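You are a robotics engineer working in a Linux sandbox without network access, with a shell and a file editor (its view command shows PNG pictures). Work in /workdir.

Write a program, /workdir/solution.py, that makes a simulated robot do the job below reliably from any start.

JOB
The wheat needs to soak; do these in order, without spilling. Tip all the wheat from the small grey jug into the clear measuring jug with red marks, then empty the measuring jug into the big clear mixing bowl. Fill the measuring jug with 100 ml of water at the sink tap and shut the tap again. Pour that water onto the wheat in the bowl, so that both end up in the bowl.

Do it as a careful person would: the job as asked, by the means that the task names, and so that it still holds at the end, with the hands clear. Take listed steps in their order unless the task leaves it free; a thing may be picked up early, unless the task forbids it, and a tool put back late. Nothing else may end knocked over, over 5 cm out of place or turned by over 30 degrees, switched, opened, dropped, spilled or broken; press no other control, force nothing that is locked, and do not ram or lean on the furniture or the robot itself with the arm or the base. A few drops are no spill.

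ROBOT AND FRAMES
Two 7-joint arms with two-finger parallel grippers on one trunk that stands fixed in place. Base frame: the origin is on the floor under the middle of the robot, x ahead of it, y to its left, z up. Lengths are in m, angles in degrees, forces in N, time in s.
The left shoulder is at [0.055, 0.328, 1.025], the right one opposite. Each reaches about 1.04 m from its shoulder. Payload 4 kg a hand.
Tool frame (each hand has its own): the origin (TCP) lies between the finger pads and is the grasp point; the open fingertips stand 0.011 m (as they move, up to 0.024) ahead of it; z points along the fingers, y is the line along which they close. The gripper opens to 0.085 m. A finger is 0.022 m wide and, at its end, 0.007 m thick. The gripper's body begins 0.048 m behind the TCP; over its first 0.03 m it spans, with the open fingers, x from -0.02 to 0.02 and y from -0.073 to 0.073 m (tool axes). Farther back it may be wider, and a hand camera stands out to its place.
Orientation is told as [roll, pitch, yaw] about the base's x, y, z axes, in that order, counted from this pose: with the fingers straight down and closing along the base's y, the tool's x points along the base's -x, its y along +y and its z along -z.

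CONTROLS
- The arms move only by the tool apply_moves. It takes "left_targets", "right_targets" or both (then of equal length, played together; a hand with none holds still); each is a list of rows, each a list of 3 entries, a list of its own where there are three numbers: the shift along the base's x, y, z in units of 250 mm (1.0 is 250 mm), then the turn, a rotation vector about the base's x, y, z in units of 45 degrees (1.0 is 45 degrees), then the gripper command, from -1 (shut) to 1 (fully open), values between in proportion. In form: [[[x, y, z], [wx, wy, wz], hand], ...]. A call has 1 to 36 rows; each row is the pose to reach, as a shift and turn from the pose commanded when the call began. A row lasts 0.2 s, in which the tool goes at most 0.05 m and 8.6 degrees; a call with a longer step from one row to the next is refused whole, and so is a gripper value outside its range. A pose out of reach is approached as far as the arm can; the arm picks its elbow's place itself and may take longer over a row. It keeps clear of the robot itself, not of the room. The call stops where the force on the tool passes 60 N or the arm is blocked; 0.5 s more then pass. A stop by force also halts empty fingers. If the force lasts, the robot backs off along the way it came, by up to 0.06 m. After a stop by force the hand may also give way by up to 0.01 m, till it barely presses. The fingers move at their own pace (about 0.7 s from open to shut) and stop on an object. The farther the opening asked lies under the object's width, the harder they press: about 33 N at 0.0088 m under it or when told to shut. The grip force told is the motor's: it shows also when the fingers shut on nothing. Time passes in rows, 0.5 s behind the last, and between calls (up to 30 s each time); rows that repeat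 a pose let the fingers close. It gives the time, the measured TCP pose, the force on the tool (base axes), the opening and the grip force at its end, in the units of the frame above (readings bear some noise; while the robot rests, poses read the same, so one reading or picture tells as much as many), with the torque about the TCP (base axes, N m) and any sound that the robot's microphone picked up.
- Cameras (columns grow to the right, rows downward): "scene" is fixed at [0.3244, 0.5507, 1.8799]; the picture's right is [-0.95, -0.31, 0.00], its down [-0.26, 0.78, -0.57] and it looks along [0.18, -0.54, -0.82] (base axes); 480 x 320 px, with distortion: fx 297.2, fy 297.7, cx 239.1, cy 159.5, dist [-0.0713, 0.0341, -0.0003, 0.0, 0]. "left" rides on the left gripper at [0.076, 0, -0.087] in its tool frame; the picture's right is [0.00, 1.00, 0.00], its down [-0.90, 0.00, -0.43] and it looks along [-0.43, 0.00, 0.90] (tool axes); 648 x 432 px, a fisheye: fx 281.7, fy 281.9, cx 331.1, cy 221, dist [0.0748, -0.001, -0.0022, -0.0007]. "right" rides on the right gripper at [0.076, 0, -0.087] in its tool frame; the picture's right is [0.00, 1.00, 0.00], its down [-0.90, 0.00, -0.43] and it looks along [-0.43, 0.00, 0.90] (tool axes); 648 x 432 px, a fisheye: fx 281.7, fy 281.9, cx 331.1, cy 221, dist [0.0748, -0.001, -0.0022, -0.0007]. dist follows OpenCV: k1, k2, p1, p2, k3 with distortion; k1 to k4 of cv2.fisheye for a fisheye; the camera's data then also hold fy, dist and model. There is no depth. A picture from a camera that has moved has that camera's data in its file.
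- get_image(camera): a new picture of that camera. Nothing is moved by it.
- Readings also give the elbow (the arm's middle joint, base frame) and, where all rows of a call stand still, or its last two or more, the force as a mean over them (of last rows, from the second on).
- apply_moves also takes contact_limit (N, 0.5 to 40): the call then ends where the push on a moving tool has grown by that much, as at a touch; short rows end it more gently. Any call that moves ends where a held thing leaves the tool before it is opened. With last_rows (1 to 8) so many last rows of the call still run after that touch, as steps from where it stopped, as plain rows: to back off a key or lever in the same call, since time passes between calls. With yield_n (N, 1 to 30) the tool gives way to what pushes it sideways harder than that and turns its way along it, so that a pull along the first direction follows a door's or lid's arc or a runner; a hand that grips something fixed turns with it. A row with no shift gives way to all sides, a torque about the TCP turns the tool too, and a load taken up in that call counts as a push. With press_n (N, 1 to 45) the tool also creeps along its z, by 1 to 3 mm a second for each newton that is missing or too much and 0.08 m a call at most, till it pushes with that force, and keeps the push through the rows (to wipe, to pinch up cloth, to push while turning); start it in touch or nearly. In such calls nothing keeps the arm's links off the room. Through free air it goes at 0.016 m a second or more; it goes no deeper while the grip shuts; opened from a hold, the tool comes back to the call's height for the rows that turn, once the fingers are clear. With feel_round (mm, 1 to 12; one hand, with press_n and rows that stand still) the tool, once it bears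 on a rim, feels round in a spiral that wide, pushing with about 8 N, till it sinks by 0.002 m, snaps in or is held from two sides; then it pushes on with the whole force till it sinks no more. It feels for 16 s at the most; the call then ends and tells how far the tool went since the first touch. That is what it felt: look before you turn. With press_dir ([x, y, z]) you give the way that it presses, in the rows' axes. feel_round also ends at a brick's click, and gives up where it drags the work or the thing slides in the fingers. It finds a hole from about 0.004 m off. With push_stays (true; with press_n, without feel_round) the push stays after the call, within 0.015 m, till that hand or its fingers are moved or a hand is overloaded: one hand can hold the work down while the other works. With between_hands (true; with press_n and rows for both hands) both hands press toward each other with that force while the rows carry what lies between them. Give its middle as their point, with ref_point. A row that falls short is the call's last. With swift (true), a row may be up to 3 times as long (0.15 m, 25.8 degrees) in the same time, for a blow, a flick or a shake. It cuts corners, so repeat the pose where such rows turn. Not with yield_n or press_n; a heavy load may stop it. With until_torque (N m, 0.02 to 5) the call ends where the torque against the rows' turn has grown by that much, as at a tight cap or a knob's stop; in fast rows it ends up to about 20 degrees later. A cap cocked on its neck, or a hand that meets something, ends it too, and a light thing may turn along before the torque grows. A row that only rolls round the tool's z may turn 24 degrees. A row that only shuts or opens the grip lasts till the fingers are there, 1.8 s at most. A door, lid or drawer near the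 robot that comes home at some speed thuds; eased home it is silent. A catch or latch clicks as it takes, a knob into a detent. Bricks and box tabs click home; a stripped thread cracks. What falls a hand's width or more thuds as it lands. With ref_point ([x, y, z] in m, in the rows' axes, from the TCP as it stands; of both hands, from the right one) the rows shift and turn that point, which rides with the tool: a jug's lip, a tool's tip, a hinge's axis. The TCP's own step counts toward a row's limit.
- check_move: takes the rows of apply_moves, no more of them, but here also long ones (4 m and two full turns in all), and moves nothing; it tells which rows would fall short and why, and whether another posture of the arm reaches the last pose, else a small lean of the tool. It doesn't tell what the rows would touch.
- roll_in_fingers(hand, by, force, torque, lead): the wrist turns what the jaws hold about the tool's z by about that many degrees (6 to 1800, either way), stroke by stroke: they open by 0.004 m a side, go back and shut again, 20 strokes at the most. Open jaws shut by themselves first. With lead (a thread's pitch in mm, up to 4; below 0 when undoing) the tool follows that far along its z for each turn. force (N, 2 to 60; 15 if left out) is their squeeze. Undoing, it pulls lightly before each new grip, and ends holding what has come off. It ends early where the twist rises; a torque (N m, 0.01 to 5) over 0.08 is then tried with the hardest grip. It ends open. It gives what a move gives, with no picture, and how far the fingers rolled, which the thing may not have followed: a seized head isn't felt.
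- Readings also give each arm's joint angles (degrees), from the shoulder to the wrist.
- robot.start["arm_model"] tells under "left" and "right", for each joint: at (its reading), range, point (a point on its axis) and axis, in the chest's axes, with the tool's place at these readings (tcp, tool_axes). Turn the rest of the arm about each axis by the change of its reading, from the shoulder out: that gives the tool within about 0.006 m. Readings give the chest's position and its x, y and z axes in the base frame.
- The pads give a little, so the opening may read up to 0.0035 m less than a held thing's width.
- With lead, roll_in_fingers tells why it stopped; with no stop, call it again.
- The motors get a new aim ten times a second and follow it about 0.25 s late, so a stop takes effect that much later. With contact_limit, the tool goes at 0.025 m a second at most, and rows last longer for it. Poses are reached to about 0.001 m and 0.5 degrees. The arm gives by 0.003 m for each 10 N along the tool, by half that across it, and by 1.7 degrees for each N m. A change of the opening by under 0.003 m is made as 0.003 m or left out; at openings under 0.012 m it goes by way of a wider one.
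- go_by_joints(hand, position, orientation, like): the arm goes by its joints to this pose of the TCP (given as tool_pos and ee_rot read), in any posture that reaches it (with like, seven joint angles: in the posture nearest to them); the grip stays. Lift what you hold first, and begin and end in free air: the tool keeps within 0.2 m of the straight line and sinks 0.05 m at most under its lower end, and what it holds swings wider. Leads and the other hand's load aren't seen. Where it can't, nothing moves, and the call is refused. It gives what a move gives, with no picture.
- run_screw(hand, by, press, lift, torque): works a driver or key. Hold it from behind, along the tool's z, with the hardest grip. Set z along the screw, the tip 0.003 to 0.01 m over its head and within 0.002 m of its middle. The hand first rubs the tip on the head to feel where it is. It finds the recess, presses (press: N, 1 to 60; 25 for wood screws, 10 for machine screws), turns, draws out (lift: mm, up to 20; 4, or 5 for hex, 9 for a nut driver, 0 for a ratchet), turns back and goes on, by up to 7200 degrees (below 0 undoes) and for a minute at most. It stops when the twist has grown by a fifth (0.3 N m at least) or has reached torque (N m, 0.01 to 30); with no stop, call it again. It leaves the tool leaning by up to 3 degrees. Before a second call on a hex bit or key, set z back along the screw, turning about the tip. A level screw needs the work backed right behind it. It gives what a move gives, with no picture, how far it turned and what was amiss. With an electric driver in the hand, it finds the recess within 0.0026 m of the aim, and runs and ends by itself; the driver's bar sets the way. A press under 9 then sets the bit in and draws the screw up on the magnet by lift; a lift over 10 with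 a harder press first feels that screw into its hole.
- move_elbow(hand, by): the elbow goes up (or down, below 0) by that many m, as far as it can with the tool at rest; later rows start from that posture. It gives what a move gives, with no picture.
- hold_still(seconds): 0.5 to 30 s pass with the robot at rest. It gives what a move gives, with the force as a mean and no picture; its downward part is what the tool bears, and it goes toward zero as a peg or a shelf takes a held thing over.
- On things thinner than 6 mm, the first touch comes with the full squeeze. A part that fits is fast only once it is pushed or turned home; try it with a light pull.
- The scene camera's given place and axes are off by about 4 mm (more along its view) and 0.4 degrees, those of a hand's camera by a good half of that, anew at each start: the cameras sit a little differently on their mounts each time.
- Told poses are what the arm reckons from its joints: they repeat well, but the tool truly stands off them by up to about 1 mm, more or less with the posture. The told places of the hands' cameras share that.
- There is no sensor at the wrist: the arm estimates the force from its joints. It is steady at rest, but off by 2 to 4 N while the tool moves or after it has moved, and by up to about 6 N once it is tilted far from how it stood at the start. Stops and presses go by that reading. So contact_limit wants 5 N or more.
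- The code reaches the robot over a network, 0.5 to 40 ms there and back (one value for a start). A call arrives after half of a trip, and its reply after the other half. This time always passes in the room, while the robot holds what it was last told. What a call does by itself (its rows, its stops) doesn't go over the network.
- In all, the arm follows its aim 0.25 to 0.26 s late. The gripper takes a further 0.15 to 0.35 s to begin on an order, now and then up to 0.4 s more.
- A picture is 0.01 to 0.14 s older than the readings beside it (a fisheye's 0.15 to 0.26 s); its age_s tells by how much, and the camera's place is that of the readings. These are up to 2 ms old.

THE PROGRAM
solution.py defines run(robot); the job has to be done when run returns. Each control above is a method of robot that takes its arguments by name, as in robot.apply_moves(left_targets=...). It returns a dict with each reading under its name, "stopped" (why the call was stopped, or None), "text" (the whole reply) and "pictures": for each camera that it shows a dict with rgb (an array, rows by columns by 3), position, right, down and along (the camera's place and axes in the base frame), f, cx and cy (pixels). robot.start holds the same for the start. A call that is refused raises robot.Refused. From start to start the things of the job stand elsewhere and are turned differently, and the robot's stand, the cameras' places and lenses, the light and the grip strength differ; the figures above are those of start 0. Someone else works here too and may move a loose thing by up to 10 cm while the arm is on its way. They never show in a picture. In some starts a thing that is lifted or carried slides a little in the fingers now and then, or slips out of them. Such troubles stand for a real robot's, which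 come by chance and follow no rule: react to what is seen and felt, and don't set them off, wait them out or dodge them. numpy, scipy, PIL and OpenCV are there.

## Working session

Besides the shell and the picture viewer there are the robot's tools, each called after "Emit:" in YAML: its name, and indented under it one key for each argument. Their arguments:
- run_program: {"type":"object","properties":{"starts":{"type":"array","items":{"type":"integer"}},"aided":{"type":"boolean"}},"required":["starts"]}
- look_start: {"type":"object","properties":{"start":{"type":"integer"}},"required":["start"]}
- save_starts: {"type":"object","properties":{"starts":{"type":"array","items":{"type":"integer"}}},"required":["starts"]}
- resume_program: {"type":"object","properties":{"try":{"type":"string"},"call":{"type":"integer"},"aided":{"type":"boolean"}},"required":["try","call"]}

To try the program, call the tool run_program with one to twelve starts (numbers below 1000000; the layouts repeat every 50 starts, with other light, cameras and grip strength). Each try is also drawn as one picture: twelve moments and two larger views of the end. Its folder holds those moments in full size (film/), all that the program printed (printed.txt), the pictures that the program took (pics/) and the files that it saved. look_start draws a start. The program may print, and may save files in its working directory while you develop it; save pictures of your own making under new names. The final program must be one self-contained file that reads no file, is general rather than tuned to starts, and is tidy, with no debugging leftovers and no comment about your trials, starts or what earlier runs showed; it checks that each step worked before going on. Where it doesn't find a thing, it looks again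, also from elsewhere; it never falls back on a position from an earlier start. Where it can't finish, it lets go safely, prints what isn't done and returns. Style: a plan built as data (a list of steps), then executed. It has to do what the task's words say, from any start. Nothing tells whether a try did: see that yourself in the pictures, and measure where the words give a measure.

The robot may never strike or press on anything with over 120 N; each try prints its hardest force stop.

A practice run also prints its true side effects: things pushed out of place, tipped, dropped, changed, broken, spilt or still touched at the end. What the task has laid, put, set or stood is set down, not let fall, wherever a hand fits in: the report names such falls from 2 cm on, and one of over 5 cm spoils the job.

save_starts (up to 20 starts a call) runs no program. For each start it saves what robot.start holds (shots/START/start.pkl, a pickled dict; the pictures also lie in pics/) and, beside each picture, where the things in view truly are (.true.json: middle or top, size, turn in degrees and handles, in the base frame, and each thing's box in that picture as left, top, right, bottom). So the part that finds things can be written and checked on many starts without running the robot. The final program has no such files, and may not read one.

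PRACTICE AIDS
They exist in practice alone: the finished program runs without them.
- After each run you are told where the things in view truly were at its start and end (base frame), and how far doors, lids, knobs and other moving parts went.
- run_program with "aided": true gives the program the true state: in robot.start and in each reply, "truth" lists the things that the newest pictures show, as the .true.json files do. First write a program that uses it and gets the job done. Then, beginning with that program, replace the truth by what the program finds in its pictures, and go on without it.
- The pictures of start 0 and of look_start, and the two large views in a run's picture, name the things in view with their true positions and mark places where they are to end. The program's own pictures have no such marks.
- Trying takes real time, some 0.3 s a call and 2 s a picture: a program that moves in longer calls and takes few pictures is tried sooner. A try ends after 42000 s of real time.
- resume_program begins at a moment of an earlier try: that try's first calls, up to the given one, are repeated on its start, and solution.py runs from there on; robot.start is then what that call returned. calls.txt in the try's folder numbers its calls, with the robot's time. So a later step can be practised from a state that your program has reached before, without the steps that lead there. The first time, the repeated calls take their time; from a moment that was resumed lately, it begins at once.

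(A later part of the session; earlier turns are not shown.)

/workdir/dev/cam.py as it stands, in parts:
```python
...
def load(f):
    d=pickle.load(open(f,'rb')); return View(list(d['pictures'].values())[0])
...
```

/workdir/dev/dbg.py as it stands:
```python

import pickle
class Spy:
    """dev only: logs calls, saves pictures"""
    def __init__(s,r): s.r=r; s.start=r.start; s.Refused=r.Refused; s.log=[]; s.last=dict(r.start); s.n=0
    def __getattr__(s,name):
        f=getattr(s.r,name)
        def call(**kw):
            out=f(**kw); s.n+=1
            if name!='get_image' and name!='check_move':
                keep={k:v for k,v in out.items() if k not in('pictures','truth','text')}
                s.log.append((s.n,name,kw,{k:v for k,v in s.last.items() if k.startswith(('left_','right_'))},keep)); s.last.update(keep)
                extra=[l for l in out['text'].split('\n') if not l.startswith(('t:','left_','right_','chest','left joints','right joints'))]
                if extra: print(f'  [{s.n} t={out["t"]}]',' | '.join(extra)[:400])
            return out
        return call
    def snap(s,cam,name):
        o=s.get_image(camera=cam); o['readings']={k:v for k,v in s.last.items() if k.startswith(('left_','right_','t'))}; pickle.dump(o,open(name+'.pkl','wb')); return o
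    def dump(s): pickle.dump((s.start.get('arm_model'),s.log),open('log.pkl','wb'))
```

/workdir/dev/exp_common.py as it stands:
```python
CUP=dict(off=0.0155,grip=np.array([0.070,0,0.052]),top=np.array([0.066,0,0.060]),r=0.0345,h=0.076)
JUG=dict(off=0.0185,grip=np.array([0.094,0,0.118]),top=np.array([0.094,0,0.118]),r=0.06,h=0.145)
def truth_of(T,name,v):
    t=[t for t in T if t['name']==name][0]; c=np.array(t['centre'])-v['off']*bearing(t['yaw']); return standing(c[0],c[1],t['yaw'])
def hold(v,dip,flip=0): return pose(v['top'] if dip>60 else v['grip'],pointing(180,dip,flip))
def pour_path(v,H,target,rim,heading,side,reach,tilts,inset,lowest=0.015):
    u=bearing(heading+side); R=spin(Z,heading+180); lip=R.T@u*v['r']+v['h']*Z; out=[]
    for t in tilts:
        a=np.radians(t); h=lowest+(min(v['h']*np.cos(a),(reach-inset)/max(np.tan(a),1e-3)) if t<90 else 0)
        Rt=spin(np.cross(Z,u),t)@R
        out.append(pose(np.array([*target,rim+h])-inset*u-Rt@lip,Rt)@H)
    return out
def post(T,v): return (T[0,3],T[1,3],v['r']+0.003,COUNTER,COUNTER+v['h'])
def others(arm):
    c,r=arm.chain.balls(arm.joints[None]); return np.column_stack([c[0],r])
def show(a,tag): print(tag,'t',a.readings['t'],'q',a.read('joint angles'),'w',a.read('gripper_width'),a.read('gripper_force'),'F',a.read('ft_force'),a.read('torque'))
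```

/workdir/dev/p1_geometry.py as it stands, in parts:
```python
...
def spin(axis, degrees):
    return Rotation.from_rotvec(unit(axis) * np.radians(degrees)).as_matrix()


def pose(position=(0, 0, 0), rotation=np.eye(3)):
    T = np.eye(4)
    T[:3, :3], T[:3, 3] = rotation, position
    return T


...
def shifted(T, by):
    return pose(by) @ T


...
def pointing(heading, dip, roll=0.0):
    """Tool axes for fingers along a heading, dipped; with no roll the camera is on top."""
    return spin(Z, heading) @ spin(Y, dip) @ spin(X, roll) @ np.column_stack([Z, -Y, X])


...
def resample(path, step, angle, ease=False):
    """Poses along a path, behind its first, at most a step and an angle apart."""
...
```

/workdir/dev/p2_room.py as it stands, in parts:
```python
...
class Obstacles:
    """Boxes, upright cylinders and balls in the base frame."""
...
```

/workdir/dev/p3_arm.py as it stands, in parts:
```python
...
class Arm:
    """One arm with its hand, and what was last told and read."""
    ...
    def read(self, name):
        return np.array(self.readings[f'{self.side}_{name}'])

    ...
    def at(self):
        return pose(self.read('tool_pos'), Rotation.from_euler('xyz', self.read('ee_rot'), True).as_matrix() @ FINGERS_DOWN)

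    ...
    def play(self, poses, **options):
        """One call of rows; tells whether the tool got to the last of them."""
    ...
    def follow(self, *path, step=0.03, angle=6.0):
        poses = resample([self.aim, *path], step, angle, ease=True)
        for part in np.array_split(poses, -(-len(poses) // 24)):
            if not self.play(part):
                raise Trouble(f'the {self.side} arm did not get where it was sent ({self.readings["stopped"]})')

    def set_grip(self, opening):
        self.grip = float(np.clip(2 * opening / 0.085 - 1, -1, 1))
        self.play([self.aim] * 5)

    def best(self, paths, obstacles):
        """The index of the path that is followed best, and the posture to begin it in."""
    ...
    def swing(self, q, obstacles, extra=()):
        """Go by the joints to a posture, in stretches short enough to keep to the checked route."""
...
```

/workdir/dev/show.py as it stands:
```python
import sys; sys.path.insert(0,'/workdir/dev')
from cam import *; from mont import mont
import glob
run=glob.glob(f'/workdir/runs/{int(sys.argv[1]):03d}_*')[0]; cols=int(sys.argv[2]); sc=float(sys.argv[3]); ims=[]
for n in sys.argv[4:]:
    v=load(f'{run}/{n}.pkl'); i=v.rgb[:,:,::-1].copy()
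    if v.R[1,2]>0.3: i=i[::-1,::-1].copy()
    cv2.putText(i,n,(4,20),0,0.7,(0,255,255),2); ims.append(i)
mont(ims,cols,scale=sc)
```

View /tmp/a.png

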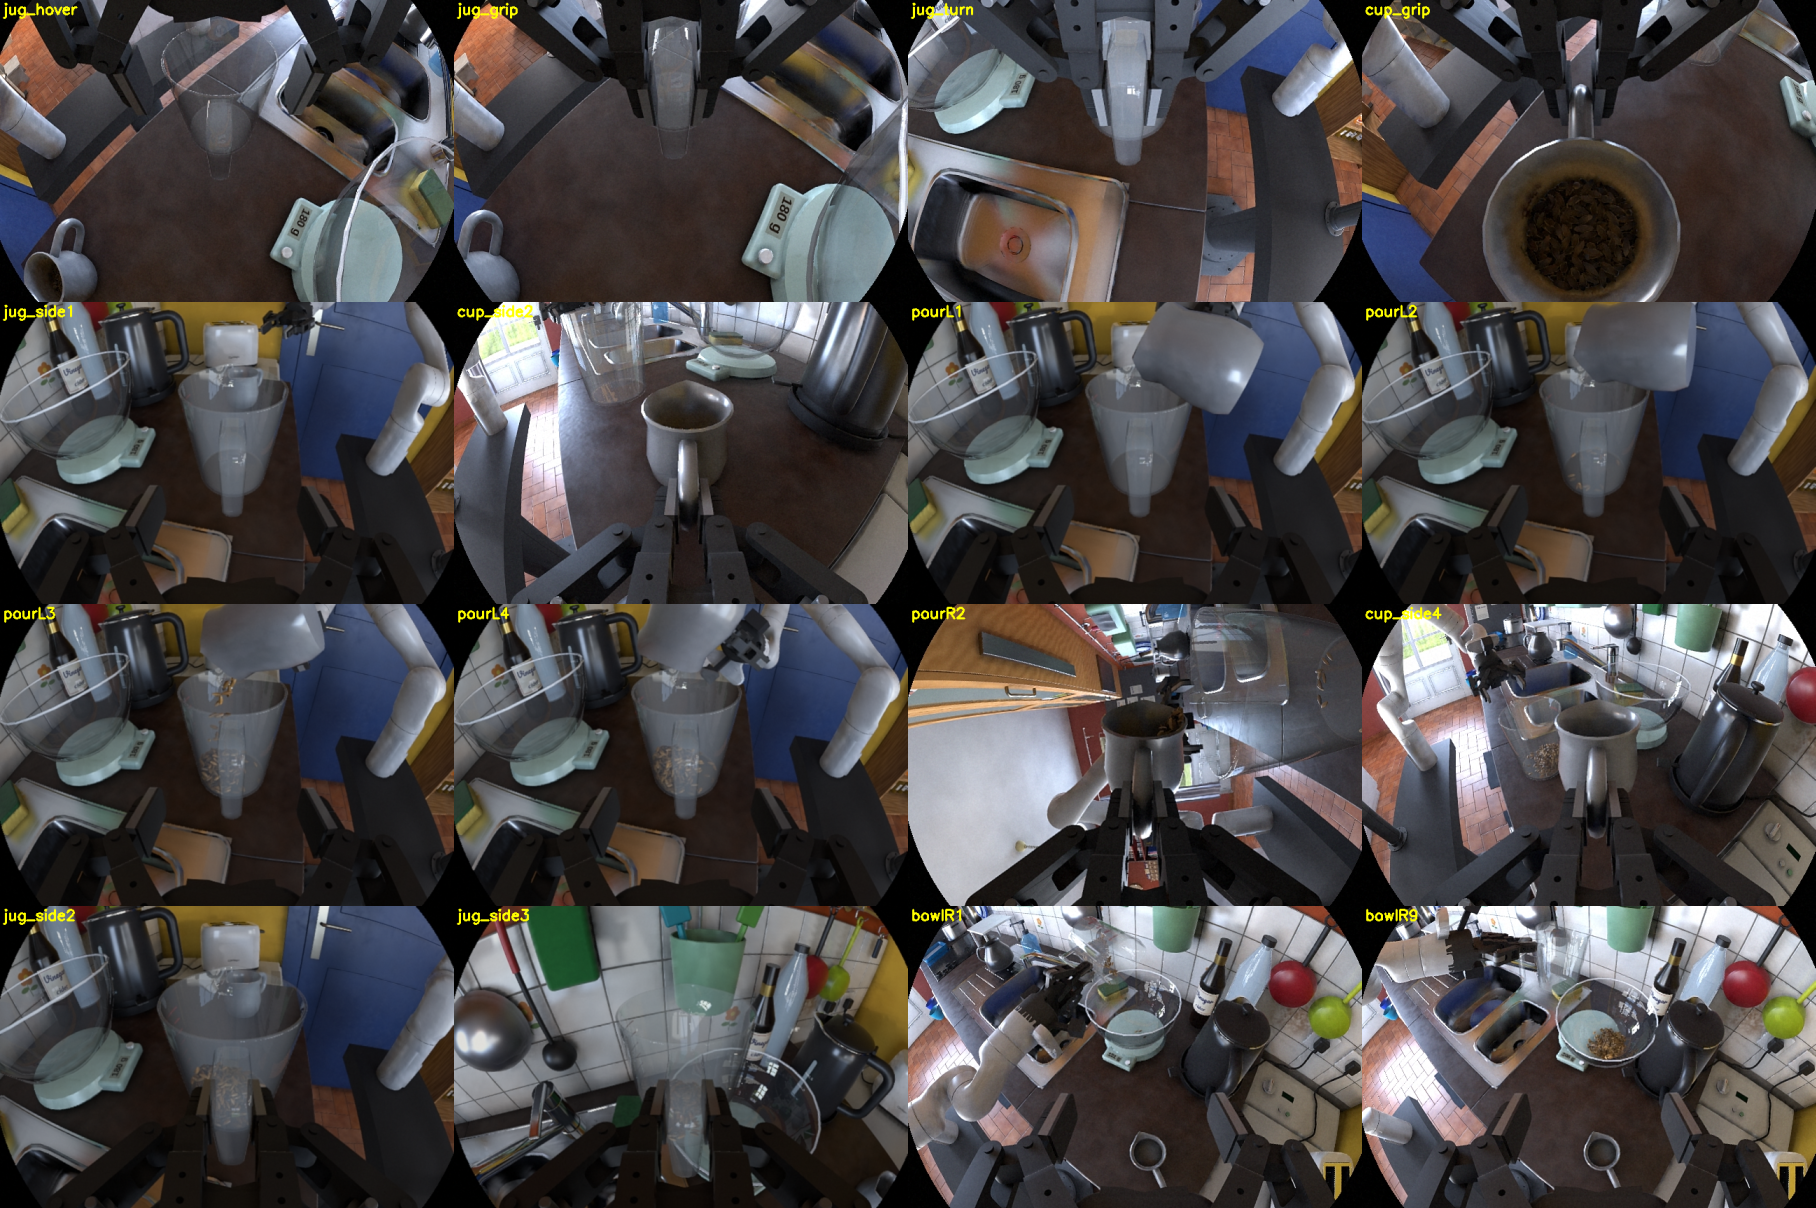

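```bash
cd /workdir; cat > dev/held.py <<'E'
import sys,glob,pickle,os
run=glob.glob(f'/workdir/runs/{int(sys.argv[1]):03d}_*')[0]
S=sorted([(pickle.load(open(f,'rb')),os.path.basename(f)[:-4]) for f in glob.glob(run+'/*.pkl') if not f.endswith('log.pkl')],key=lambda x:x[0]['readings']['t'])
for d,n in S:
    s=''
    for t in d.get('truth',[]):
        if any(k in t['name'] for k in sys.argv[2:]): s+=f" {t['name'][:6]} {t['centre']} yaw {t.get('yaw')} tilt {t.get('tilt')} {t.get('handles','')} {t.get('now','')}"
    print(n,d['readings']['t'],s)
E
python3 dev/held.py 6 wheat measuring weighing | cut -c1-230;  python3 dev/show.py 6 3 1 jug_side2 jug_side3 bowlR0 bowlR2 bowlR3 jug_side4
```

```text
jug_hover 33.4  wheat  [0.465, -0.344, 0.941] yaw 120.0 tilt 0   measur [0.491, -0.059, 0.975] yaw -51.0 tilt 0 [[0.541, -0.122, 0.983]]  weighi [0.76, -0.1, 0.996] yaw -90.0 tilt 0  
jug_pre 37.7  wheat  [0.465, -0.344, 0.941] yaw 120.0 tilt 0   measur [0.491, -0.059, 0.975] yaw -51.0 tilt 0 [[0.541, -0.122, 0.983]]  weighi [0.76, -0.1, 0.996] yaw -90.0 tilt 0  
jug_grip 39.9  wheat  [0.465, -0.344, 0.941] yaw 120.0 tilt 0   measur [0.491, -0.059, 0.976] yaw -51.0 tilt 0 [[0.542, -0.122, 0.983]]  weighi [0.76, -0.1, 0.996] yaw -90.0 tilt 0  
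jug_lift 41.5  wheat  [0.465, -0.344, 0.941] yaw 120.0 tilt 0   measur [0.491, -0.059, 0.99] yaw -51.0 tilt 0 [[0.542, -0.122, 0.998]]  weighi [0.76, -0.1, 0.996] yaw -90.0 tilt 0  
jug_turn 48.4  wheat  [0.465, -0.344, 0.941] yaw 120.0 tilt 0   measur [0.486, -0.079, 0.983] yaw 100.0 tilt 6 [[0.473, -0.001, 0.998]]  weighi [0.76, -0.1, 0.996] yaw -90.0 tilt 0  
cup_hover 62.5  wheat  [0.465, -0.344, 0.941] yaw 120.0 tilt 0   measur [0.486, -0.082, 0.975] yaw 99.0 tilt 0 [[0.473, -0.003, 0.983]]  weighi [0.76, -0.1, 0.996] yaw -90.0 tilt 0  
cup_pre 66.2  wheat  [0.465, -0.344, 0.941] yaw 120.0 tilt 0   measur [0.486, -0.082, 0.975] yaw 99.0 tilt 0 [[0.473, -0.003, 0.983]]  weighi [0.76, -0.1, 0.996] yaw -90.0 tilt 0  
cup_grip 68.8  wheat  [0.465, -0.344, 0.941] yaw 120.0 tilt 0   measur [0.486, -0.082, 0.975] yaw 99.0 tilt 0 [[0.473, -0.003, 0.983]]  weighi [0.76, -0.1, 0.996] yaw -90.0 tilt 0  
cup_lift 70.4  wheat  [0.465, -0.343, 0.944] yaw 121.0 tilt 1   measur [0.486, -0.082, 0.975] yaw 99.0 tilt 0 [[0.473, -0.003, 0.983]]  weighi [0.76, -0.1, 0.996] yaw -90.0 tilt 0  
cup_turn 75.5  wheat  [0.491, -0.334, 0.944] yaw -120.0 tilt 1   measur [0.486, -0.082, 0.975] yaw 99.0 tilt 0 [[0.473, -0.003, 0.983]]  weighi [0.76, -0.1, 0.996] yaw -90.0 tilt 0  
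jug_side0 96.3  wheat  [0.493, -0.332, 0.941] yaw -119.0 tilt 0   measur [0.486, -0.082, 0.975] yaw 99.0 tilt 0 [[0.473, -0.003, 0.983]]  weighi [0.76, -0.1, 0.996] yaw -90.0 tilt 0  
jug_side1 98.1  wheat  [0.493, -0.332, 0.941] yaw -119.0 tilt 0   measur [0.486, -0.082, 0.975] yaw 99.0 tilt 0 [[0.473, -0.003, 0.983]]  weighi [0.76, -0.1, 0.996] yaw -90.0 tilt 0  
cup_side1 99.8  wheat  [0.493, -0.332, 0.941] yaw -119.0 tilt 0   measur [0.486, -0.082, 0.975] yaw 99.0 tilt 0 [[0.473, -0.003, 0.983]]  weighi [0.76, -0.1, 0.996] yaw -90.0 tilt 0  
cup_side2 104.1  wheat  [0.492, -0.332, 0.941] yaw -120.0 tilt 0   measur [0.486, -0.082, 0.975] yaw 99.0 tilt 0 [[0.473, -0.003, 0.983]]  weighi [0.76, -0.1, 0.996] yaw -90.0 tilt 0  
cup_side3 108.5  wheat  [0.44, -0.088, 1.098] yaw -120.0 tilt 3   measur [0.486, -0.082, 0.975] yaw 99.0 tilt 0 [[0.473, -0.003, 0.983]]  weighi [0.76, -0.1, 0.996] yaw -90.0 tilt 0  
pourL0 112.6  wheat  [0.419, -0.08, 1.094] yaw -113.0 tilt 60   measur [0.486, -0.082, 0.975] yaw 99.0 tilt 0 [[0.473, -0.003, 0.983]]  weighi [0.76, -0.1, 0.996] yaw -90.0 tilt 0  
pourR0 112.6  wheat  [0.419, -0.08, 1.094] yaw -113.0 tilt 60   measur [0.486, -0.082, 0.975] yaw 99.0 tilt 0 [[0.473, -0.003, 0.983]]  weighi [0.76, -0.1, 0.996] yaw -90.0 tilt 0  
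pourR1 114.8  wheat  [0.424, -0.082, 1.095] yaw -111.0 tilt 79   measur [0.486, -0.082, 0.975] yaw 99.0 tilt 0 [[0.473, -0.003, 0.983]]  weighi [0.76, -0.1, 0.996] yaw -90.0 tilt 0  
pourL1 114.8  wheat  [0.424, -0.082, 1.095] yaw -111.0 tilt 79   measur [0.486, -0.082, 0.975] yaw 99.0 tilt 0 [[0.473, -0.003, 0.983]]  weighi [0.76, -0.1, 0.996] yaw -90.0 tilt 0  
pourL2 117.2  wheat  [0.435, -0.088, 1.103] yaw -110.0 tilt 99   measur [0.486, -0.082, 0.975] yaw 99.0 tilt 0 [[0.473, -0.003, 0.983]]  weighi [0.76, -0.1, 0.996] yaw -90.0 tilt 0  
pourR2 117.2  wheat  [0.435, -0.088, 1.103] yaw -110.0 tilt 99   measur [0.486, -0.082, 0.975] yaw 99.0 tilt 0 [[0.473, -0.003, 0.983]]  weighi [0.76, -0.1, 0.996] yaw -90.0 tilt 0  
pourR3 119.4  wheat  [0.448, -0.096, 1.114] yaw -111.0 tilt 119   measur [0.486, -0.082, 0.975] yaw 99.0 tilt 0 [[0.473, -0.003, 0.983]]  weighi [0.76, -0.1, 0.996] yaw -90.0 tilt 0  
pourL3 119.4  wheat  [0.448, -0.096, 1.114] yaw -111.0 tilt 119   measur [0.486, -0.082, 0.975] yaw 99.0 tilt 0 [[0.473, -0.003, 0.983]]  weighi [0.76, -0.1, 0.996] yaw -90.0 tilt 0  
pourR4 122.2  wheat  [0.473, -0.11, 1.119] yaw -114.0 tilt 148   measur [0.486, -0.082, 0.975] yaw 99.0 tilt 0 [[0.473, -0.003, 0.983]]  weighi [0.76, -0.1, 0.996] yaw -90.0 tilt 0  
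pourL4 122.2  wheat  [0.473, -0.11, 1.119] yaw -114.0 tilt 148   measur [0.486, -0.082, 0.975] yaw 99.0 tilt 0 [[0.473, -0.003, 0.983]]  weighi [0.76, -0.1, 0.996] yaw -90.0 tilt 0  
cup_side4 130.7  wheat  [0.493, -0.336, 1.113] yaw -122.0 tilt 9   measur [0.486, -0.082, 0.975] yaw 99.0 tilt 0 [[0.473, -0.003, 0.983]]  weighi [0.76, -0.1, 0.996] yaw -90.0 tilt 0  
jug_side2 148.9  wheat  [0.493, -0.334, 0.941] yaw -121.0 tilt 0   measur [0.486, -0.082, 0.976] yaw 100.0 tilt 0 [[0.472, -0.003, 0.983]]  weighi [0.76, -0.1, 0.996] yaw -90.0 tilt 0  
jug_side3 153.5  wheat  [0.493, -0.334, 0.941] yaw -121.0 tilt 0   measur [0.767, -0.008, 1.138] yaw 160.0 tilt 7 [[0.693, 0.019, 1.156]]  weighi [0.759, -0.097, 0.997] yaw -93.0 tilt 2  
bowlL0 158.6  wheat  [0.493, -0.334, 0.941] yaw -121.0 tilt 0   measur [0.777, 0.026, 1.133] yaw 170.0 tilt 80 [[0.697, 0.033, 1.139]]  weighi [0.758, -0.098, 0.996] yaw -93.0 tilt 0  
bowlR0 158.6  wheat  [0.493, -0.334, 0.941] yaw -121.0 tilt 0   measur [0.777, 0.026, 1.133] yaw 170.0 tilt 80 [[0.697, 0.033, 1.139]]  weighi [0.758, -0.098, 0.996] yaw -93.0 tilt 0  
bowlR1 161.0  wheat  [0.493, -0.334, 0.941] yaw -121.0 tilt 0   measur [0.77, 0.007, 1.148] yaw 170.0 tilt 99 [[0.69, 0.014, 1.146]]  weighi [0.758, -0.098, 0.996] yaw -93.0 tilt 0  
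bowlL1 161.0  wheat  [0.493, -0.334, 0.941] yaw -121.0 tilt 0   measur [0.77, 0.007, 1.148] yaw 170.0 tilt 99 [[0.69, 0.014, 1.146]]  weighi [0.758, -0.098, 0.996] yaw -93.0 tilt 0  
bowlL2 163.2  wheat  [0.493, -0.334, 0.941] yaw -121.0 tilt 0   measur [0.761, -0.02, 1.169] yaw 169.0 tilt 119 [[0.681, -0.012, 1.16]]  weighi [0.758, -0.098, 0.996] yaw -93.0 tilt 0  
bowlR2 163.2  wheat  [0.493, -0.334, 0.941] yaw -121.0 tilt 0   measur [0.761, -0.02, 1.169] yaw 169.0 tilt 119 [[0.681, -0.012, 1.16]]  weighi [0.758, -0.098, 0.996] yaw -93.0 tilt 0  
bowlR3 165.6  wheat  [0.493, -0.334, 0.941] yaw -121.0 tilt 0   measur [0.749, -0.052, 1.178] yaw 167.0 tilt 138 [[0.671, -0.039, 1.164]]  weighi [0.758, -0.098, 0.996] yaw -93.0 tilt 0  
bowlL3 165.6  wheat  [0.493, -0.334, 0.941] yaw -121.0 tilt 0   measur [0.749, -0.052, 1.178] yaw 167.0 tilt 138 [[0.671, -0.039, 1.164]]  weighi [0.758, -0.098, 0.996] yaw -93.0 tilt 0  
bowlR9 172.2  wheat  [0.493, -0.334, 0.941] yaw -121.0 tilt 0   measur [0.762, -0.005, 1.13] yaw 160.0 tilt 13 [[0.69, 0.022, 1.156]]  weighi [0.743, -0.16, 0.997] yaw -90.0 tilt 6  
jug_side4 172.2  wheat  [0.493, -0.334, 0.941] yaw -121.0 tilt 0   measur [0.762, -0.005, 1.13] yaw 160.0 tilt 13 [[0.69, 0.022, 1.156]]  weighi [0.743, -0.16, 0.997] yaw -90.0 tilt 6  
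```

View /tmp/a.png

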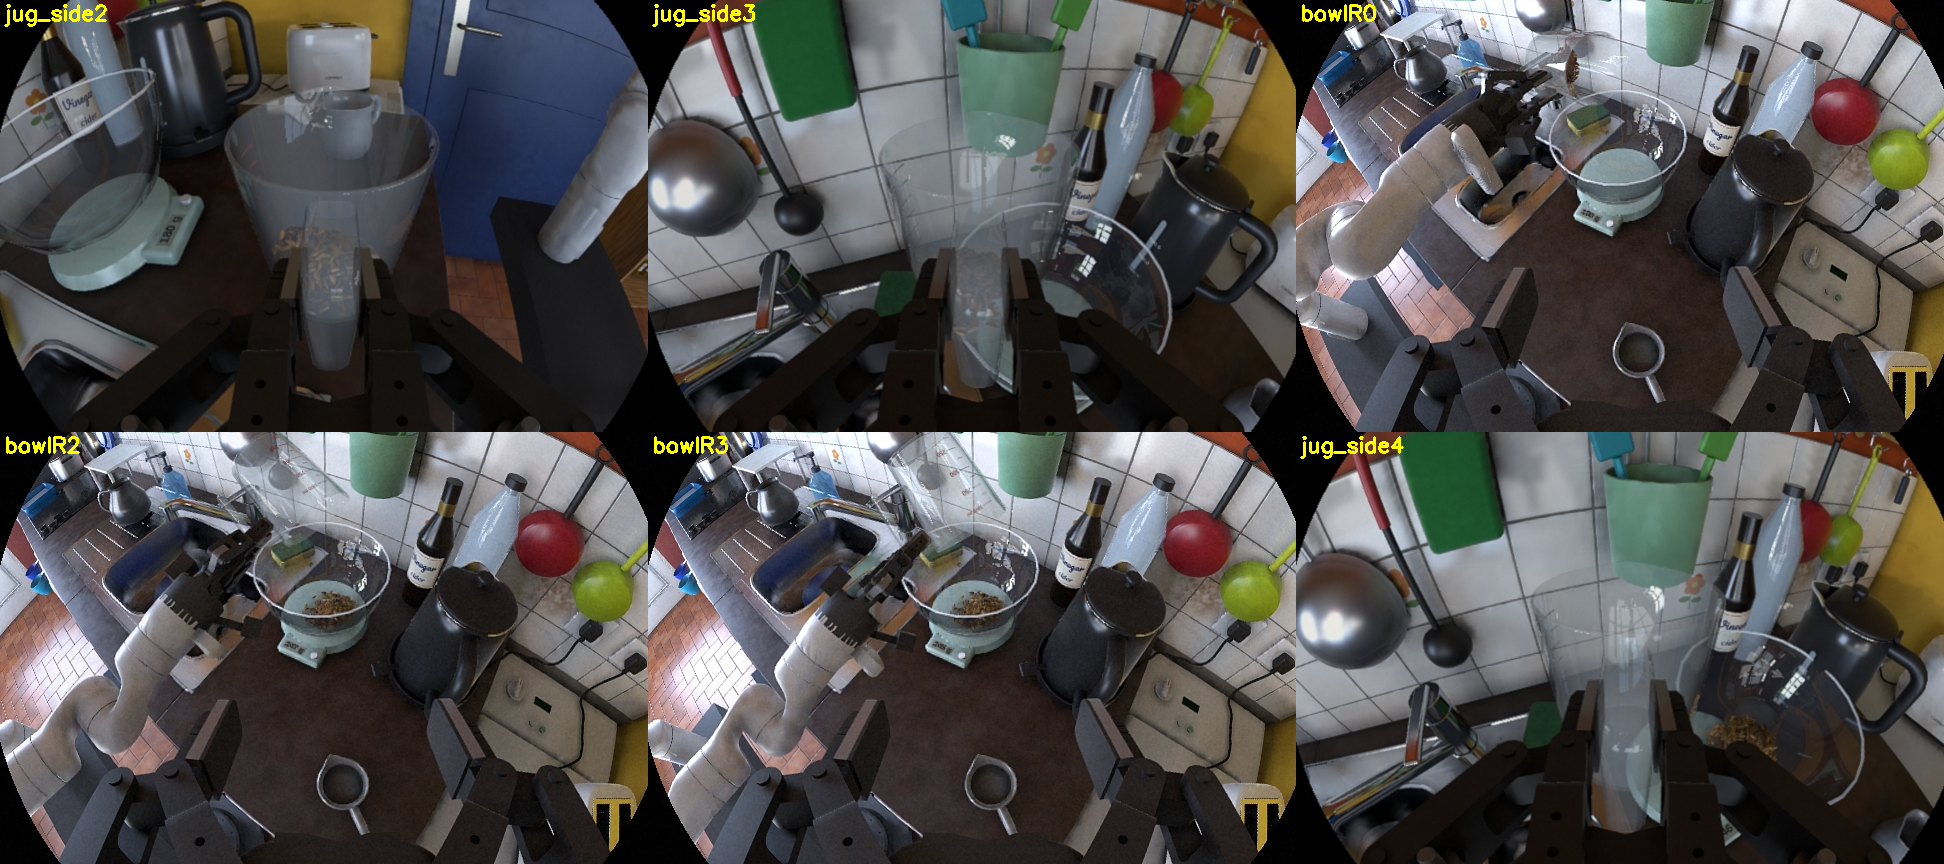

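```bash
cd /workdir
cat > /tmp/e.py <<'E'
def run(robot):
    np.set_printoptions(precision=3,suppress=True,linewidth=200)
    robot=Spy(robot)
    try: job(robot)
    finally: robot.dump()
def job(robot):
    rd=dict(robot.start); L,R=Arm(robot,'left',rd),Arm(robot,'right',rd)
    T=robot.start['truth']; P={'wheat cup':truth_of(T,'wheat cup',CUP),'measuring jug':truth_of(T,'measuring jug',JUG)}; V={'wheat cup':CUP,'measuring jug':JUG}
    bowl=np.array([t for t in T if t['name']=='weighing bowl'][0]['centre'][:2]); corner=bowl-[0.29,-0.11]
    def obs(arm,*skip):
        posts=[(*bowl,0.115,0.9,1.061)]+[post(P[n],V[n]) for n in P if n not in skip]
        return Obstacles(corner,posts,others(L if arm is R else R))
    R.follow(shifted(R.aim,[0,0,0.08]))
    def tr(name):
        return [t for t in robot.get_image(camera='right')['truth'] if t['name']==name][0]
    def test(name,Hs,tag,opening):
        P[name]=truth_of([tr(name)],name,V[name])
        opts=[[shifted(P[name]@H,0.07*Z),P[name]@H] for H in Hs]
        i,q=R.best(opts,obs(R,name)); R.swing(q,obs(R)); R.follow(opts[i][0]); 
        t=tr(name); g=truth_of([t],name,V[name])@Hs[i]
        R.set_grip(opening); R.follow(shifted(g,0.07*Z)); R.follow(g,step=0.015); R.set_grip(0); c0=np.array(tr(name)['centre'])-R.at[:3,3]
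        out=[]
        def log():
            t=tr(name); out.append('%.0f:%d/%d'%(rd['t'],1000*(np.array(t['centre'])-R.at[:3,3]-c0)[2],t['tilt']))
        R.follow(shifted(g,0.04*Z),step=0.01); log()
        for k in range(2): rd.update(robot.hold_still(seconds=4)); log()
        for k in range(4): R.follow(shifted(g,[-0.02,0.02*(-1)**k,0.08-0.02*(k%2)])); R.follow(shifted(g,0.04*Z)); log()
        print(name[:5],tag,'w',R.read('gripper_width'),R.read('gripper_force'),' '.join(out))
        R.play(resample([R.aim,shifted(g,-0.002*Z)],0.005,5),contact_limit=6); R.set_grip(opening); R.follow(shifted(R.aim,0.08*Z))
    test('measuring jug',[hold(JUG,90,f) for f in (0,180)],'handle',0.055)
    test('measuring jug',[pose(spin(Z,s)@[0.058,0,0.13],spin(Z,s)@spin(Y,4)@pointing(90,90,f)) for s in (90,-90) for f in (0,180)],'rim',0.04)
    test('wheat cup',[hold(CUP,90,f) for f in (0,180)],'handle',0.055)
    test('wheat cup',[pose([0,0,0.045],pointing(180,90,f)) for f in (0,180)],'body',0.085)
E
cat dev/p1_geometry.py dev/p2_room.py dev/p3_arm.py dev/dbg.py dev/exp_common.py /tmp/e.py > solution.py
```

```text
(no output)
```

Emit:
run_program:
  starts: [0,1,2,4]
  aided: true

```text
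start 0: the program ran to its end; ended at 172 s after 122 calls; force stops 0; side effects: none; picture: runs/007_start0/film.png
truly, at the start (base frame, m): wheat cup middle [0.465, -0.344, 0.941], turned 120.0 degrees; measuring jug middle [0.491, -0.059, 0.975], turned -51.0 degrees; weighing bowl middle [0.76, -0.1, 0.996], turned -90.0 degrees; dishwasher start button middle [0.382, -0.4, 0.771], slid to -0.0 (shut 0.0, open 0.002); kettle switch middle [0.704, -0.261, 0.941], turned to 0.0 degrees (shut 0.0, open 14.0); dishwasher program dial middle [0.373, -0.15, 0.777], turned to 0.0 degrees (shut 0.0, open 240.0); tare button middle [0.664, -0.145, 0.926], slid to -0.0 (shut 0.0, open 0.003); kettle lid middle [0.779, -0.342, 1.118], turned to -0.0 degrees (shut 0.0, open 82.0); kettle middle [0.752, -0.348, 1.017], turned -165.0 degrees
truly, at the end (base frame, m): wheat cup middle [0.465, -0.344, 0.941], turned 120.0 degrees; measuring jug middle [0.489, -0.056, 0.975], turned -43.0 degrees; weighing bowl middle [0.76, -0.1, 0.996], turned -90.0 degrees; kettle switch middle [0.704, -0.261, 0.941], turned to 0.0 degrees (shut 0.0, open 14.0); dishwasher start button middle [0.382, -0.4, 0.771], slid to -0.0 (shut 0.0, open 0.002); kettle middle [0.752, -0.348, 1.017], turned -165.0 degrees; tare button middle [0.664, -0.145, 0.926], slid to -0.0 (shut 0.0, open 0.003); kettle lid middle [0.779, -0.342, 1.118], turned to -0.0 degrees (shut 0.0, open 82.0); kettle base middle [0.782, -0.34, 0.914], turned -165.0 degrees; dishwasher program dial middle [0.373, -0.15, 0.777], turned to 0.0 degrees (shut 0.0, open 240.0); washer lid middle [0.597, -0.674, 0.837], turned to -0.0 degrees (shut 0.0, open 95.0); kitchen scale middle [0.749, -0.102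, 0.917], turned -82.0 degrees; dishwasher power button middle [0.382, -0.05, 0.771], slid to -0.0 (shut 0.0, open 0.002); toaster middle [0.611, -0.735, 0.933], turned -68.0 degrees; big magnet middle [0.389, -0.575, 0.665], turned -90.0 degrees
truly, parts that move: dishwasher start button slides from 0 (shut) to 2 (open) mm: -0 at the start, -0 to -0 on the way, -0 at the end; kettle switch turns from 0 (shut) to 14 (open) degrees: 0 at the start, 0 to 0 on the way, 0 at the end; dishwasher program dial turns from 0 (shut) to 240 (open) degrees: 0 at the start, 0 to 0 on the way, 0 at the end; tare button slides from 0 (shut) to 3 (open) mm: -0 at the start, -0 to -0 on the way, -0 at the end; kettle lid turns from 0 (shut) to 82 (open) degrees: -0 at the start, -0 to -0 on the way, -0 at the end; dishwasher power button slides from 0 (shut) to 2 (open) mm: -0 at the start, -0 to -0 on the way, -0 at the end; washer lid turns from 0 (shut) to 95 (open) degrees: -0 at the start, -0 to -0 on the way, -0 at the end; toaster lever slides from 0 (shut) to 70 (open) mm: -0 at the start, -0 to -0 on the way, -0 at the end
measu handle w 0.022 32.9 21:-1/0 25:0/0 30:0/0 33:-1/0 36:-1/0 39:-1/0 42:0/1
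measu rim w 0.004 30.0 63:0/0 67:0/0 72:0/0 75:0/0 78:0/0 81:0/0 84:-1/0
  [60 t=86.9] stopped in row 9 (right hand): the force on the tool changed by as much as was asked; the commanded pose now lies on the row's line, as far along as the tool got
wheat handle w 0.012 32.7 104:-17/19 108:-17/19 113:-17/19 116:-17/19 119:-17/19 122:-18/19 125:-18/20
  [90 t=128.3] stopped in row 9 (right hand): the force on the tool changed by as much as was asked; the commanded pose now lies on the row's line, as far along as the tool got
wheat body w 0.0709 29.4 145:0/0 149:0/0 154:0/0 157:0/0 160:0/0 163:-3/0 166:-4/0
  [120 t=168.6] stopped in row 9 (right hand): the force on the tool changed by as much as was asked; the commanded pose now lies on the row's line, as far along as the tool got

start 1: the program ran to its end; ended at 172 s after 123 calls; force stops 0; side effects: none; picture: runs/007_start1/film.png
truly, at the start (base frame, m): wheat cup middle [0.466, -0.421, 0.941], turned 116.0 degrees; measuring jug middle [0.462, -0.088, 0.975], turned -171.0 degrees; weighing bowl middle [0.71, -0.15, 0.996], turned -90.0 degrees; kettle switch middle [0.654, -0.311, 0.941], turned to 0.0 degrees (shut 0.0, open 14.0); tare button middle [0.614, -0.195, 0.926], slid to -0.0 (shut 0.0, open 0.003); kettle lid middle [0.729, -0.392, 1.118], turned to -0.0 degrees (shut 0.0, open 82.0); kettle middle [0.702, -0.398, 1.017], turned -165.0 degrees; dishwasher start button middle [0.332, -0.45, 0.771], slid to -0.0 (shut 0.0, open 0.002); dishwasher program dial middle [0.323, -0.2, 0.777], turned to 0.0 degrees (shut 0.0, open 240.0); kettle base middle [0.732, -0.39, 0.914], turned -165.0 degrees; dishwasher power button middle [0.332, -0.1, 0.771], slid to -0.0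 (shut 0.0, open 0.002); kitchen scale middle [0.699, -0.152, 0.917], turned -82.0 degrees; kitchen tap spout middle [0.775, 0.205, 1.009], turned to -0.0 degrees (shut -15.0, open 55.0); lunch plate middle [0.63, 0.36, 0.768], turned -111.0 degrees
truly, at the end (base frame, m): wheat cup middle [0.466, -0.42, 0.941], turned 116.0 degrees; measuring jug middle [0.485, -0.178, 0.975], turned -161.0 degrees; weighing bowl middle [0.71, -0.15, 0.996], turned -90.0 degrees; kettle switch middle [0.654, -0.311, 0.941], turned to 0.0 degrees (shut 0.0, open 14.0); kettle middle [0.702, -0.398, 1.017], turned -165.0 degrees; kettle lid middle [0.729, -0.392, 1.118], turned to -0.0 degrees (shut 0.0, open 82.0); kettle base middle [0.732, -0.39, 0.914], turned -165.0 degrees; dishwasher start button middle [0.332, -0.45, 0.771], slid to -0.0 (shut 0.0, open 0.002); tare button middle [0.614, -0.195, 0.926], slid to -0.0 (shut 0.0, open 0.003); washer lid middle [0.547, -0.724, 0.837], turned to -0.0 degrees (shut 0.0, open 95.0); toaster lever middle [0.533, -0.797, 0.966], slid to -0.0 (shut 0.0, open 0.07); dishwasher program dial middle [0.323, -0.2, 0.777], turned to 0.0 degrees (shut 0.0, open 240.0); toaster middle [0.561, -0.785, 0.933], turned -68.0 degrees; kitchen scale middle [0.699, -0.152, 0.917], turned -82.0 degrees; empty bottle middle [0.89, -0.37, 1.058], turned -90.0 degrees; washer dial middle [0.83, -0.589, 0.853], turned to 0.0 degrees (shut 0.0, open 240.0)
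truly, parts that move: kettle switch turns from 0 (shut) to 14 (open) degrees: 0 at the start, 0 to 0 on the way, 0 at the end; tare button slides from 0 (shut) to 3 (open) mm: -0 at the start, -0 to -0 on the way, -0 at the end; kettle lid turns from 0 (shut) to 82 (open) degrees: -0 at the start, -0 to -0 on the way, -0 at the end; dishwasher start button slides from 0 (shut) to 2 (open) mm: -0 at the start, -0 to -0 on the way, -0 at the end; dishwasher program dial turns from 0 (shut) to 240 (open) degrees: 0 at the start, 0 to 0 on the way, 0 at the end; dishwasher power button slides from 0 (shut) to 2 (open) mm: -0 at the start, -0 to -0 on the way, -0 at the end; kitchen tap spout turns from -15 (shut) to 55 (open) degrees: -0 at the start, -0 to -0 on the way, -0 at the end; kitchen tap turns from 0 (shut) to 28 (open) degrees: -0 at the start, -0 to -0 on the way, -0 at the end
measu handle w 0.022 33.5 22:0/0 26:0/0 31:0/0 34:0/0 37:0/0 40:-1/0 43:0/0
measu rim w 0.0048 31.4 63:-1/0 67:-1/0 72:-1/0 75:-1/0 78:-1/0 81:-1/0 84:0/0
  [61 t=86.8] stopped in row 9 (right hand): the force on the tool changed by as much as was asked; the commanded pose now lies on the row's line, as far along as the tool got
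wheat handle w 0.012 33.7 104:-9/10 109:-11/12 114:-13/15 117:-14/16 120:-15/16 123:-15/17 126:-16/17
wheat body w 0.072 33.4 144:0/0 149:0/0 153:0/0 156:0/0 159:0/0 162:0/0 165:0/0
  [121 t=168.1] stopped in row 9 (right hand): the force on the tool changed by as much as was asked; the commanded pose now lies on the row's line, as far along as the tool got

start 2: the program ran to its end; ended at 175 s after 123 calls; force stops 0; side effects: none; picture: runs/007_start2/film.png
truly, at the start (base frame, m): wheat cup middle [0.524, -0.361, 0.941], turned -22.0 degrees; measuring jug middle [0.488, -0.171, 0.975], turned 65.0 degrees; weighing bowl middle [0.76, -0.2, 0.996], turned -90.0 degrees; dishwasher program dial middle [0.373, -0.25, 0.777], turned to 0.0 degrees (shut 0.0, open 240.0); tare button middle [0.664, -0.245, 0.926], slid to -0.0 (shut 0.0, open 0.003); kettle switch middle [0.704, -0.361, 0.941], turned to 0.0 degrees (shut 0.0, open 14.0); dishwasher start button middle [0.382, -0.5, 0.771], slid to -0.0 (shut 0.0, open 0.002); dishwasher power button middle [0.382, -0.15, 0.771], slid to -0.0 (shut 0.0, open 0.002); kettle lid middle [0.779, -0.442, 1.118], turned to -0.0 degrees (shut 0.0, open 82.0); kettle middle [0.752, -0.448, 1.017], turned -165.0 degrees
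truly, at the end (base frame, m): wheat cup middle [0.524, -0.361, 0.941], turned -22.0 degrees; measuring jug middle [0.486, -0.175, 0.975], turned 61.0 degrees; weighing bowl middle [0.76, -0.2, 0.996], turned -90.0 degrees; kettle switch middle [0.704, -0.361, 0.941], turned to 0.0 degrees (shut 0.0, open 14.0); tare button middle [0.664, -0.245, 0.926], slid to -0.0 (shut 0.0, open 0.003); kettle middle [0.752, -0.448, 1.017], turned -165.0 degrees; kettle lid middle [0.779, -0.442, 1.118], turned to -0.0 degrees (shut 0.0, open 82.0); dishwasher program dial middle [0.373, -0.25, 0.777], turned to 0.0 degrees (shut 0.0, open 240.0); kitchen scale middle [0.749, -0.202, 0.917], turned -82.0 degrees; kettle base middle [0.782, -0.44, 0.914], turned -165.0 degrees; dishwasher start button middle [0.382, -0.5, 0.771], slid to -0.0 (shut 0.0, open 0.002); dishwasher power button middle [0.382, -0.15, 0.771], slid to -0.0 (shut 0.0, open 0.002); vinegar bottle middle [0.925, -0.335, 1.045], turned -100.0 degrees; empty bottle middle [0.94, -0.42, 1.058], turned -90.0 degrees
truly, parts that move: dishwasher program dial turns from 0 (shut) to 240 (open) degrees: 0 at the start, 0 to 0 on the way, 0 at the end; tare button slides from 0 (shut) to 3 (open) mm: -0 at the start, -0 to -0 on the way, -0 at the end; kettle switch turns from 0 (shut) to 14 (open) degrees: 0 at the start, 0 to 0 on the way, 0 at the end; dishwasher start button slides from 0 (shut) to 2 (open) mm: -0 at the start, -0 to -0 on the way, -0 at the end; dishwasher power button slides from 0 (shut) to 2 (open) mm: -0 at the start, -0 to -0 on the way, -0 at the end; kettle lid turns from 0 (shut) to 82 (open) degrees: -0 at the start, -0 to -0 on the way, -0 at the end; kitchen tap spout turns from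 -15 (shut) to 55 (open) degrees: -0 at the start, -0 to -0 on the way, -0 at the end; kitchen tap turns from 0 (shut) to 28 (open) degrees: -0 at the start, -0 to -0 on the way, -0 at the end
measu handle w 0.022 34.5 20:-1/0 25:0/0 29:0/0 32:0/0 35:0/0 38:0/0 41:0/0
measu rim w 0.0048 33.0 61:0/1 66:-1/1 70:-1/1 73:0/1 76:-1/1 79:0/1 82:-1/1
  [60 t=85.1] stopped in row 9 (right hand): the force on the tool changed by as much as was asked; the commanded pose now lies on the row's line, as far along as the tool got
wheat handle w 0.0121 34.9 107:-9/10 111:-9/10 116:-9/11 119:-10/11 122:-10/11 125:-10/11 128:-10/11
  [91 t=130.5] stopped in row 9 (right hand): the force on the tool changed by as much as was asked; the commanded pose now lies on the row's line, as far along as the tool got
wheat body w 0.0715 34.4 147:0/0 152:0/0 156:0/0 159:0/0 162:0/0 165:0/0 168:0/0

start 4: the program ran to its end; ended at 173 s after 124 calls; force stops 0; side effects: none; picture: runs/007_start4/film.png
truly, at the start (base frame, m): wheat cup middle [0.475, -0.332, 0.941], turned 103.0 degrees; measuring jug middle [0.484, -0.122, 0.975], turned 1.0 degrees; weighing bowl middle [0.76, -0.1, 0.996], turned -90.0 degrees; dishwasher start button middle [0.382, -0.4, 0.771], slid to -0.0 (shut 0.0, open 0.002); kettle switch middle [0.704, -0.261, 0.941], turned to 0.0 degrees (shut 0.0, open 14.0); dishwasher program dial middle [0.373, -0.15, 0.777], turned to 0.0 degrees (shut 0.0, open 240.0); tare button middle [0.664, -0.145, 0.926], slid to -0.0 (shut 0.0, open 0.003); kettle lid middle [0.779, -0.342, 1.118], turned to -0.0 degrees (shut 0.0, open 82.0); kettle middle [0.752, -0.348, 1.017], turned -165.0 degrees
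truly, at the end (base frame, m): wheat cup middle [0.476, -0.333, 0.941], turned 102.0 degrees; measuring jug middle [0.479, -0.121, 0.975], turned -4.0 degrees; weighing bowl middle [0.76, -0.1, 0.996], turned -90.0 degrees; kettle switch middle [0.704, -0.261, 0.941], turned to 0.0 degrees (shut 0.0, open 14.0); dishwasher start button middle [0.382, -0.4, 0.771], slid to -0.0 (shut 0.0, open 0.002); kettle middle [0.752, -0.348, 1.017], turned -165.0 degrees; tare button middle [0.664, -0.145, 0.926], slid to -0.0 (shut 0.0, open 0.003); kettle lid middle [0.779, -0.342, 1.118], turned to -0.0 degrees (shut 0.0, open 82.0); kettle base middle [0.782, -0.34, 0.914], turned -165.0 degrees; dishwasher program dial middle [0.373, -0.15, 0.777], turned to 0.0 degrees (shut 0.0, open 240.0); kitchen scale middle [0.749, -0.102, 0.917], turned -82.0 degrees; washer lid middle [0.597, -0.674, 0.837], turned to -0.0 degrees (shut 0.0, open 95.0); dishwasher power button middle [0.382, -0.05, 0.771], slid to -0.0 (shut 0.0, open 0.002); toaster middle [0.611, -0.735, 0.933], turned -68.0 degrees; big magnet middle [0.389, -0.575, 0.665], turned -90.0 degrees
truly, parts that move: dishwasher start button slides from 0 (shut) to 2 (open) mm: -0 at the start, -0 to -0 on the way, -0 at the end; kettle switch turns from 0 (shut) to 14 (open) degrees: 0 at the start, 0 to 0 on the way, 0 at the end; dishwasher program dial turns from 0 (shut) to 240 (open) degrees: 0 at the start, 0 to 0 on the way, 0 at the end; tare button slides from 0 (shut) to 3 (open) mm: -0 at the start, -0 to -0 on the way, -0 at the end; kettle lid turns from 0 (shut) to 82 (open) degrees: -0 at the start, -0 to -0 on the way, -0 at the end; dishwasher power button slides from 0 (shut) to 2 (open) mm: -0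 at the start, -0 to -0 on the way, -0 at the end; washer lid turns from 0 (shut) to 95 (open) degrees: -0 at the start, -0 to -0 on the way, -0 at the end
measu handle w 0.0221 24.6 22:-1/1 27:-2/1 31:-2/2 34:-3/2 38:-24/19 41:-24/19 44:-24/19
measu rim w 0.0048 22.2 62:-3/1 67:-2/1 72:-2/1 75:-2/1 78:-2/1 81:-2/1 84:-2/1
  [61 t=86.4] stopped in row 9 (right hand): the force on the tool changed by as much as was asked; the commanded pose now lies on the row's line, as far along as the tool got
wheat handle w 0.0122 23.4 105:-21/23 110:-21/23 114:-21/23 117:-21/23 120:-22/24 123:-22/24 126:-22/24
wheat body w 0.0717 24.1 145:0/0 150:0/0 154:0/0 157:0/0 160:0/0 163:0/0 166:0/0
  [122 t=169.2] stopped in row 9 (right hand): the force on the tool changed by as much as was asked; the commanded pose now lies on the row's line, as far along as the tool got
```

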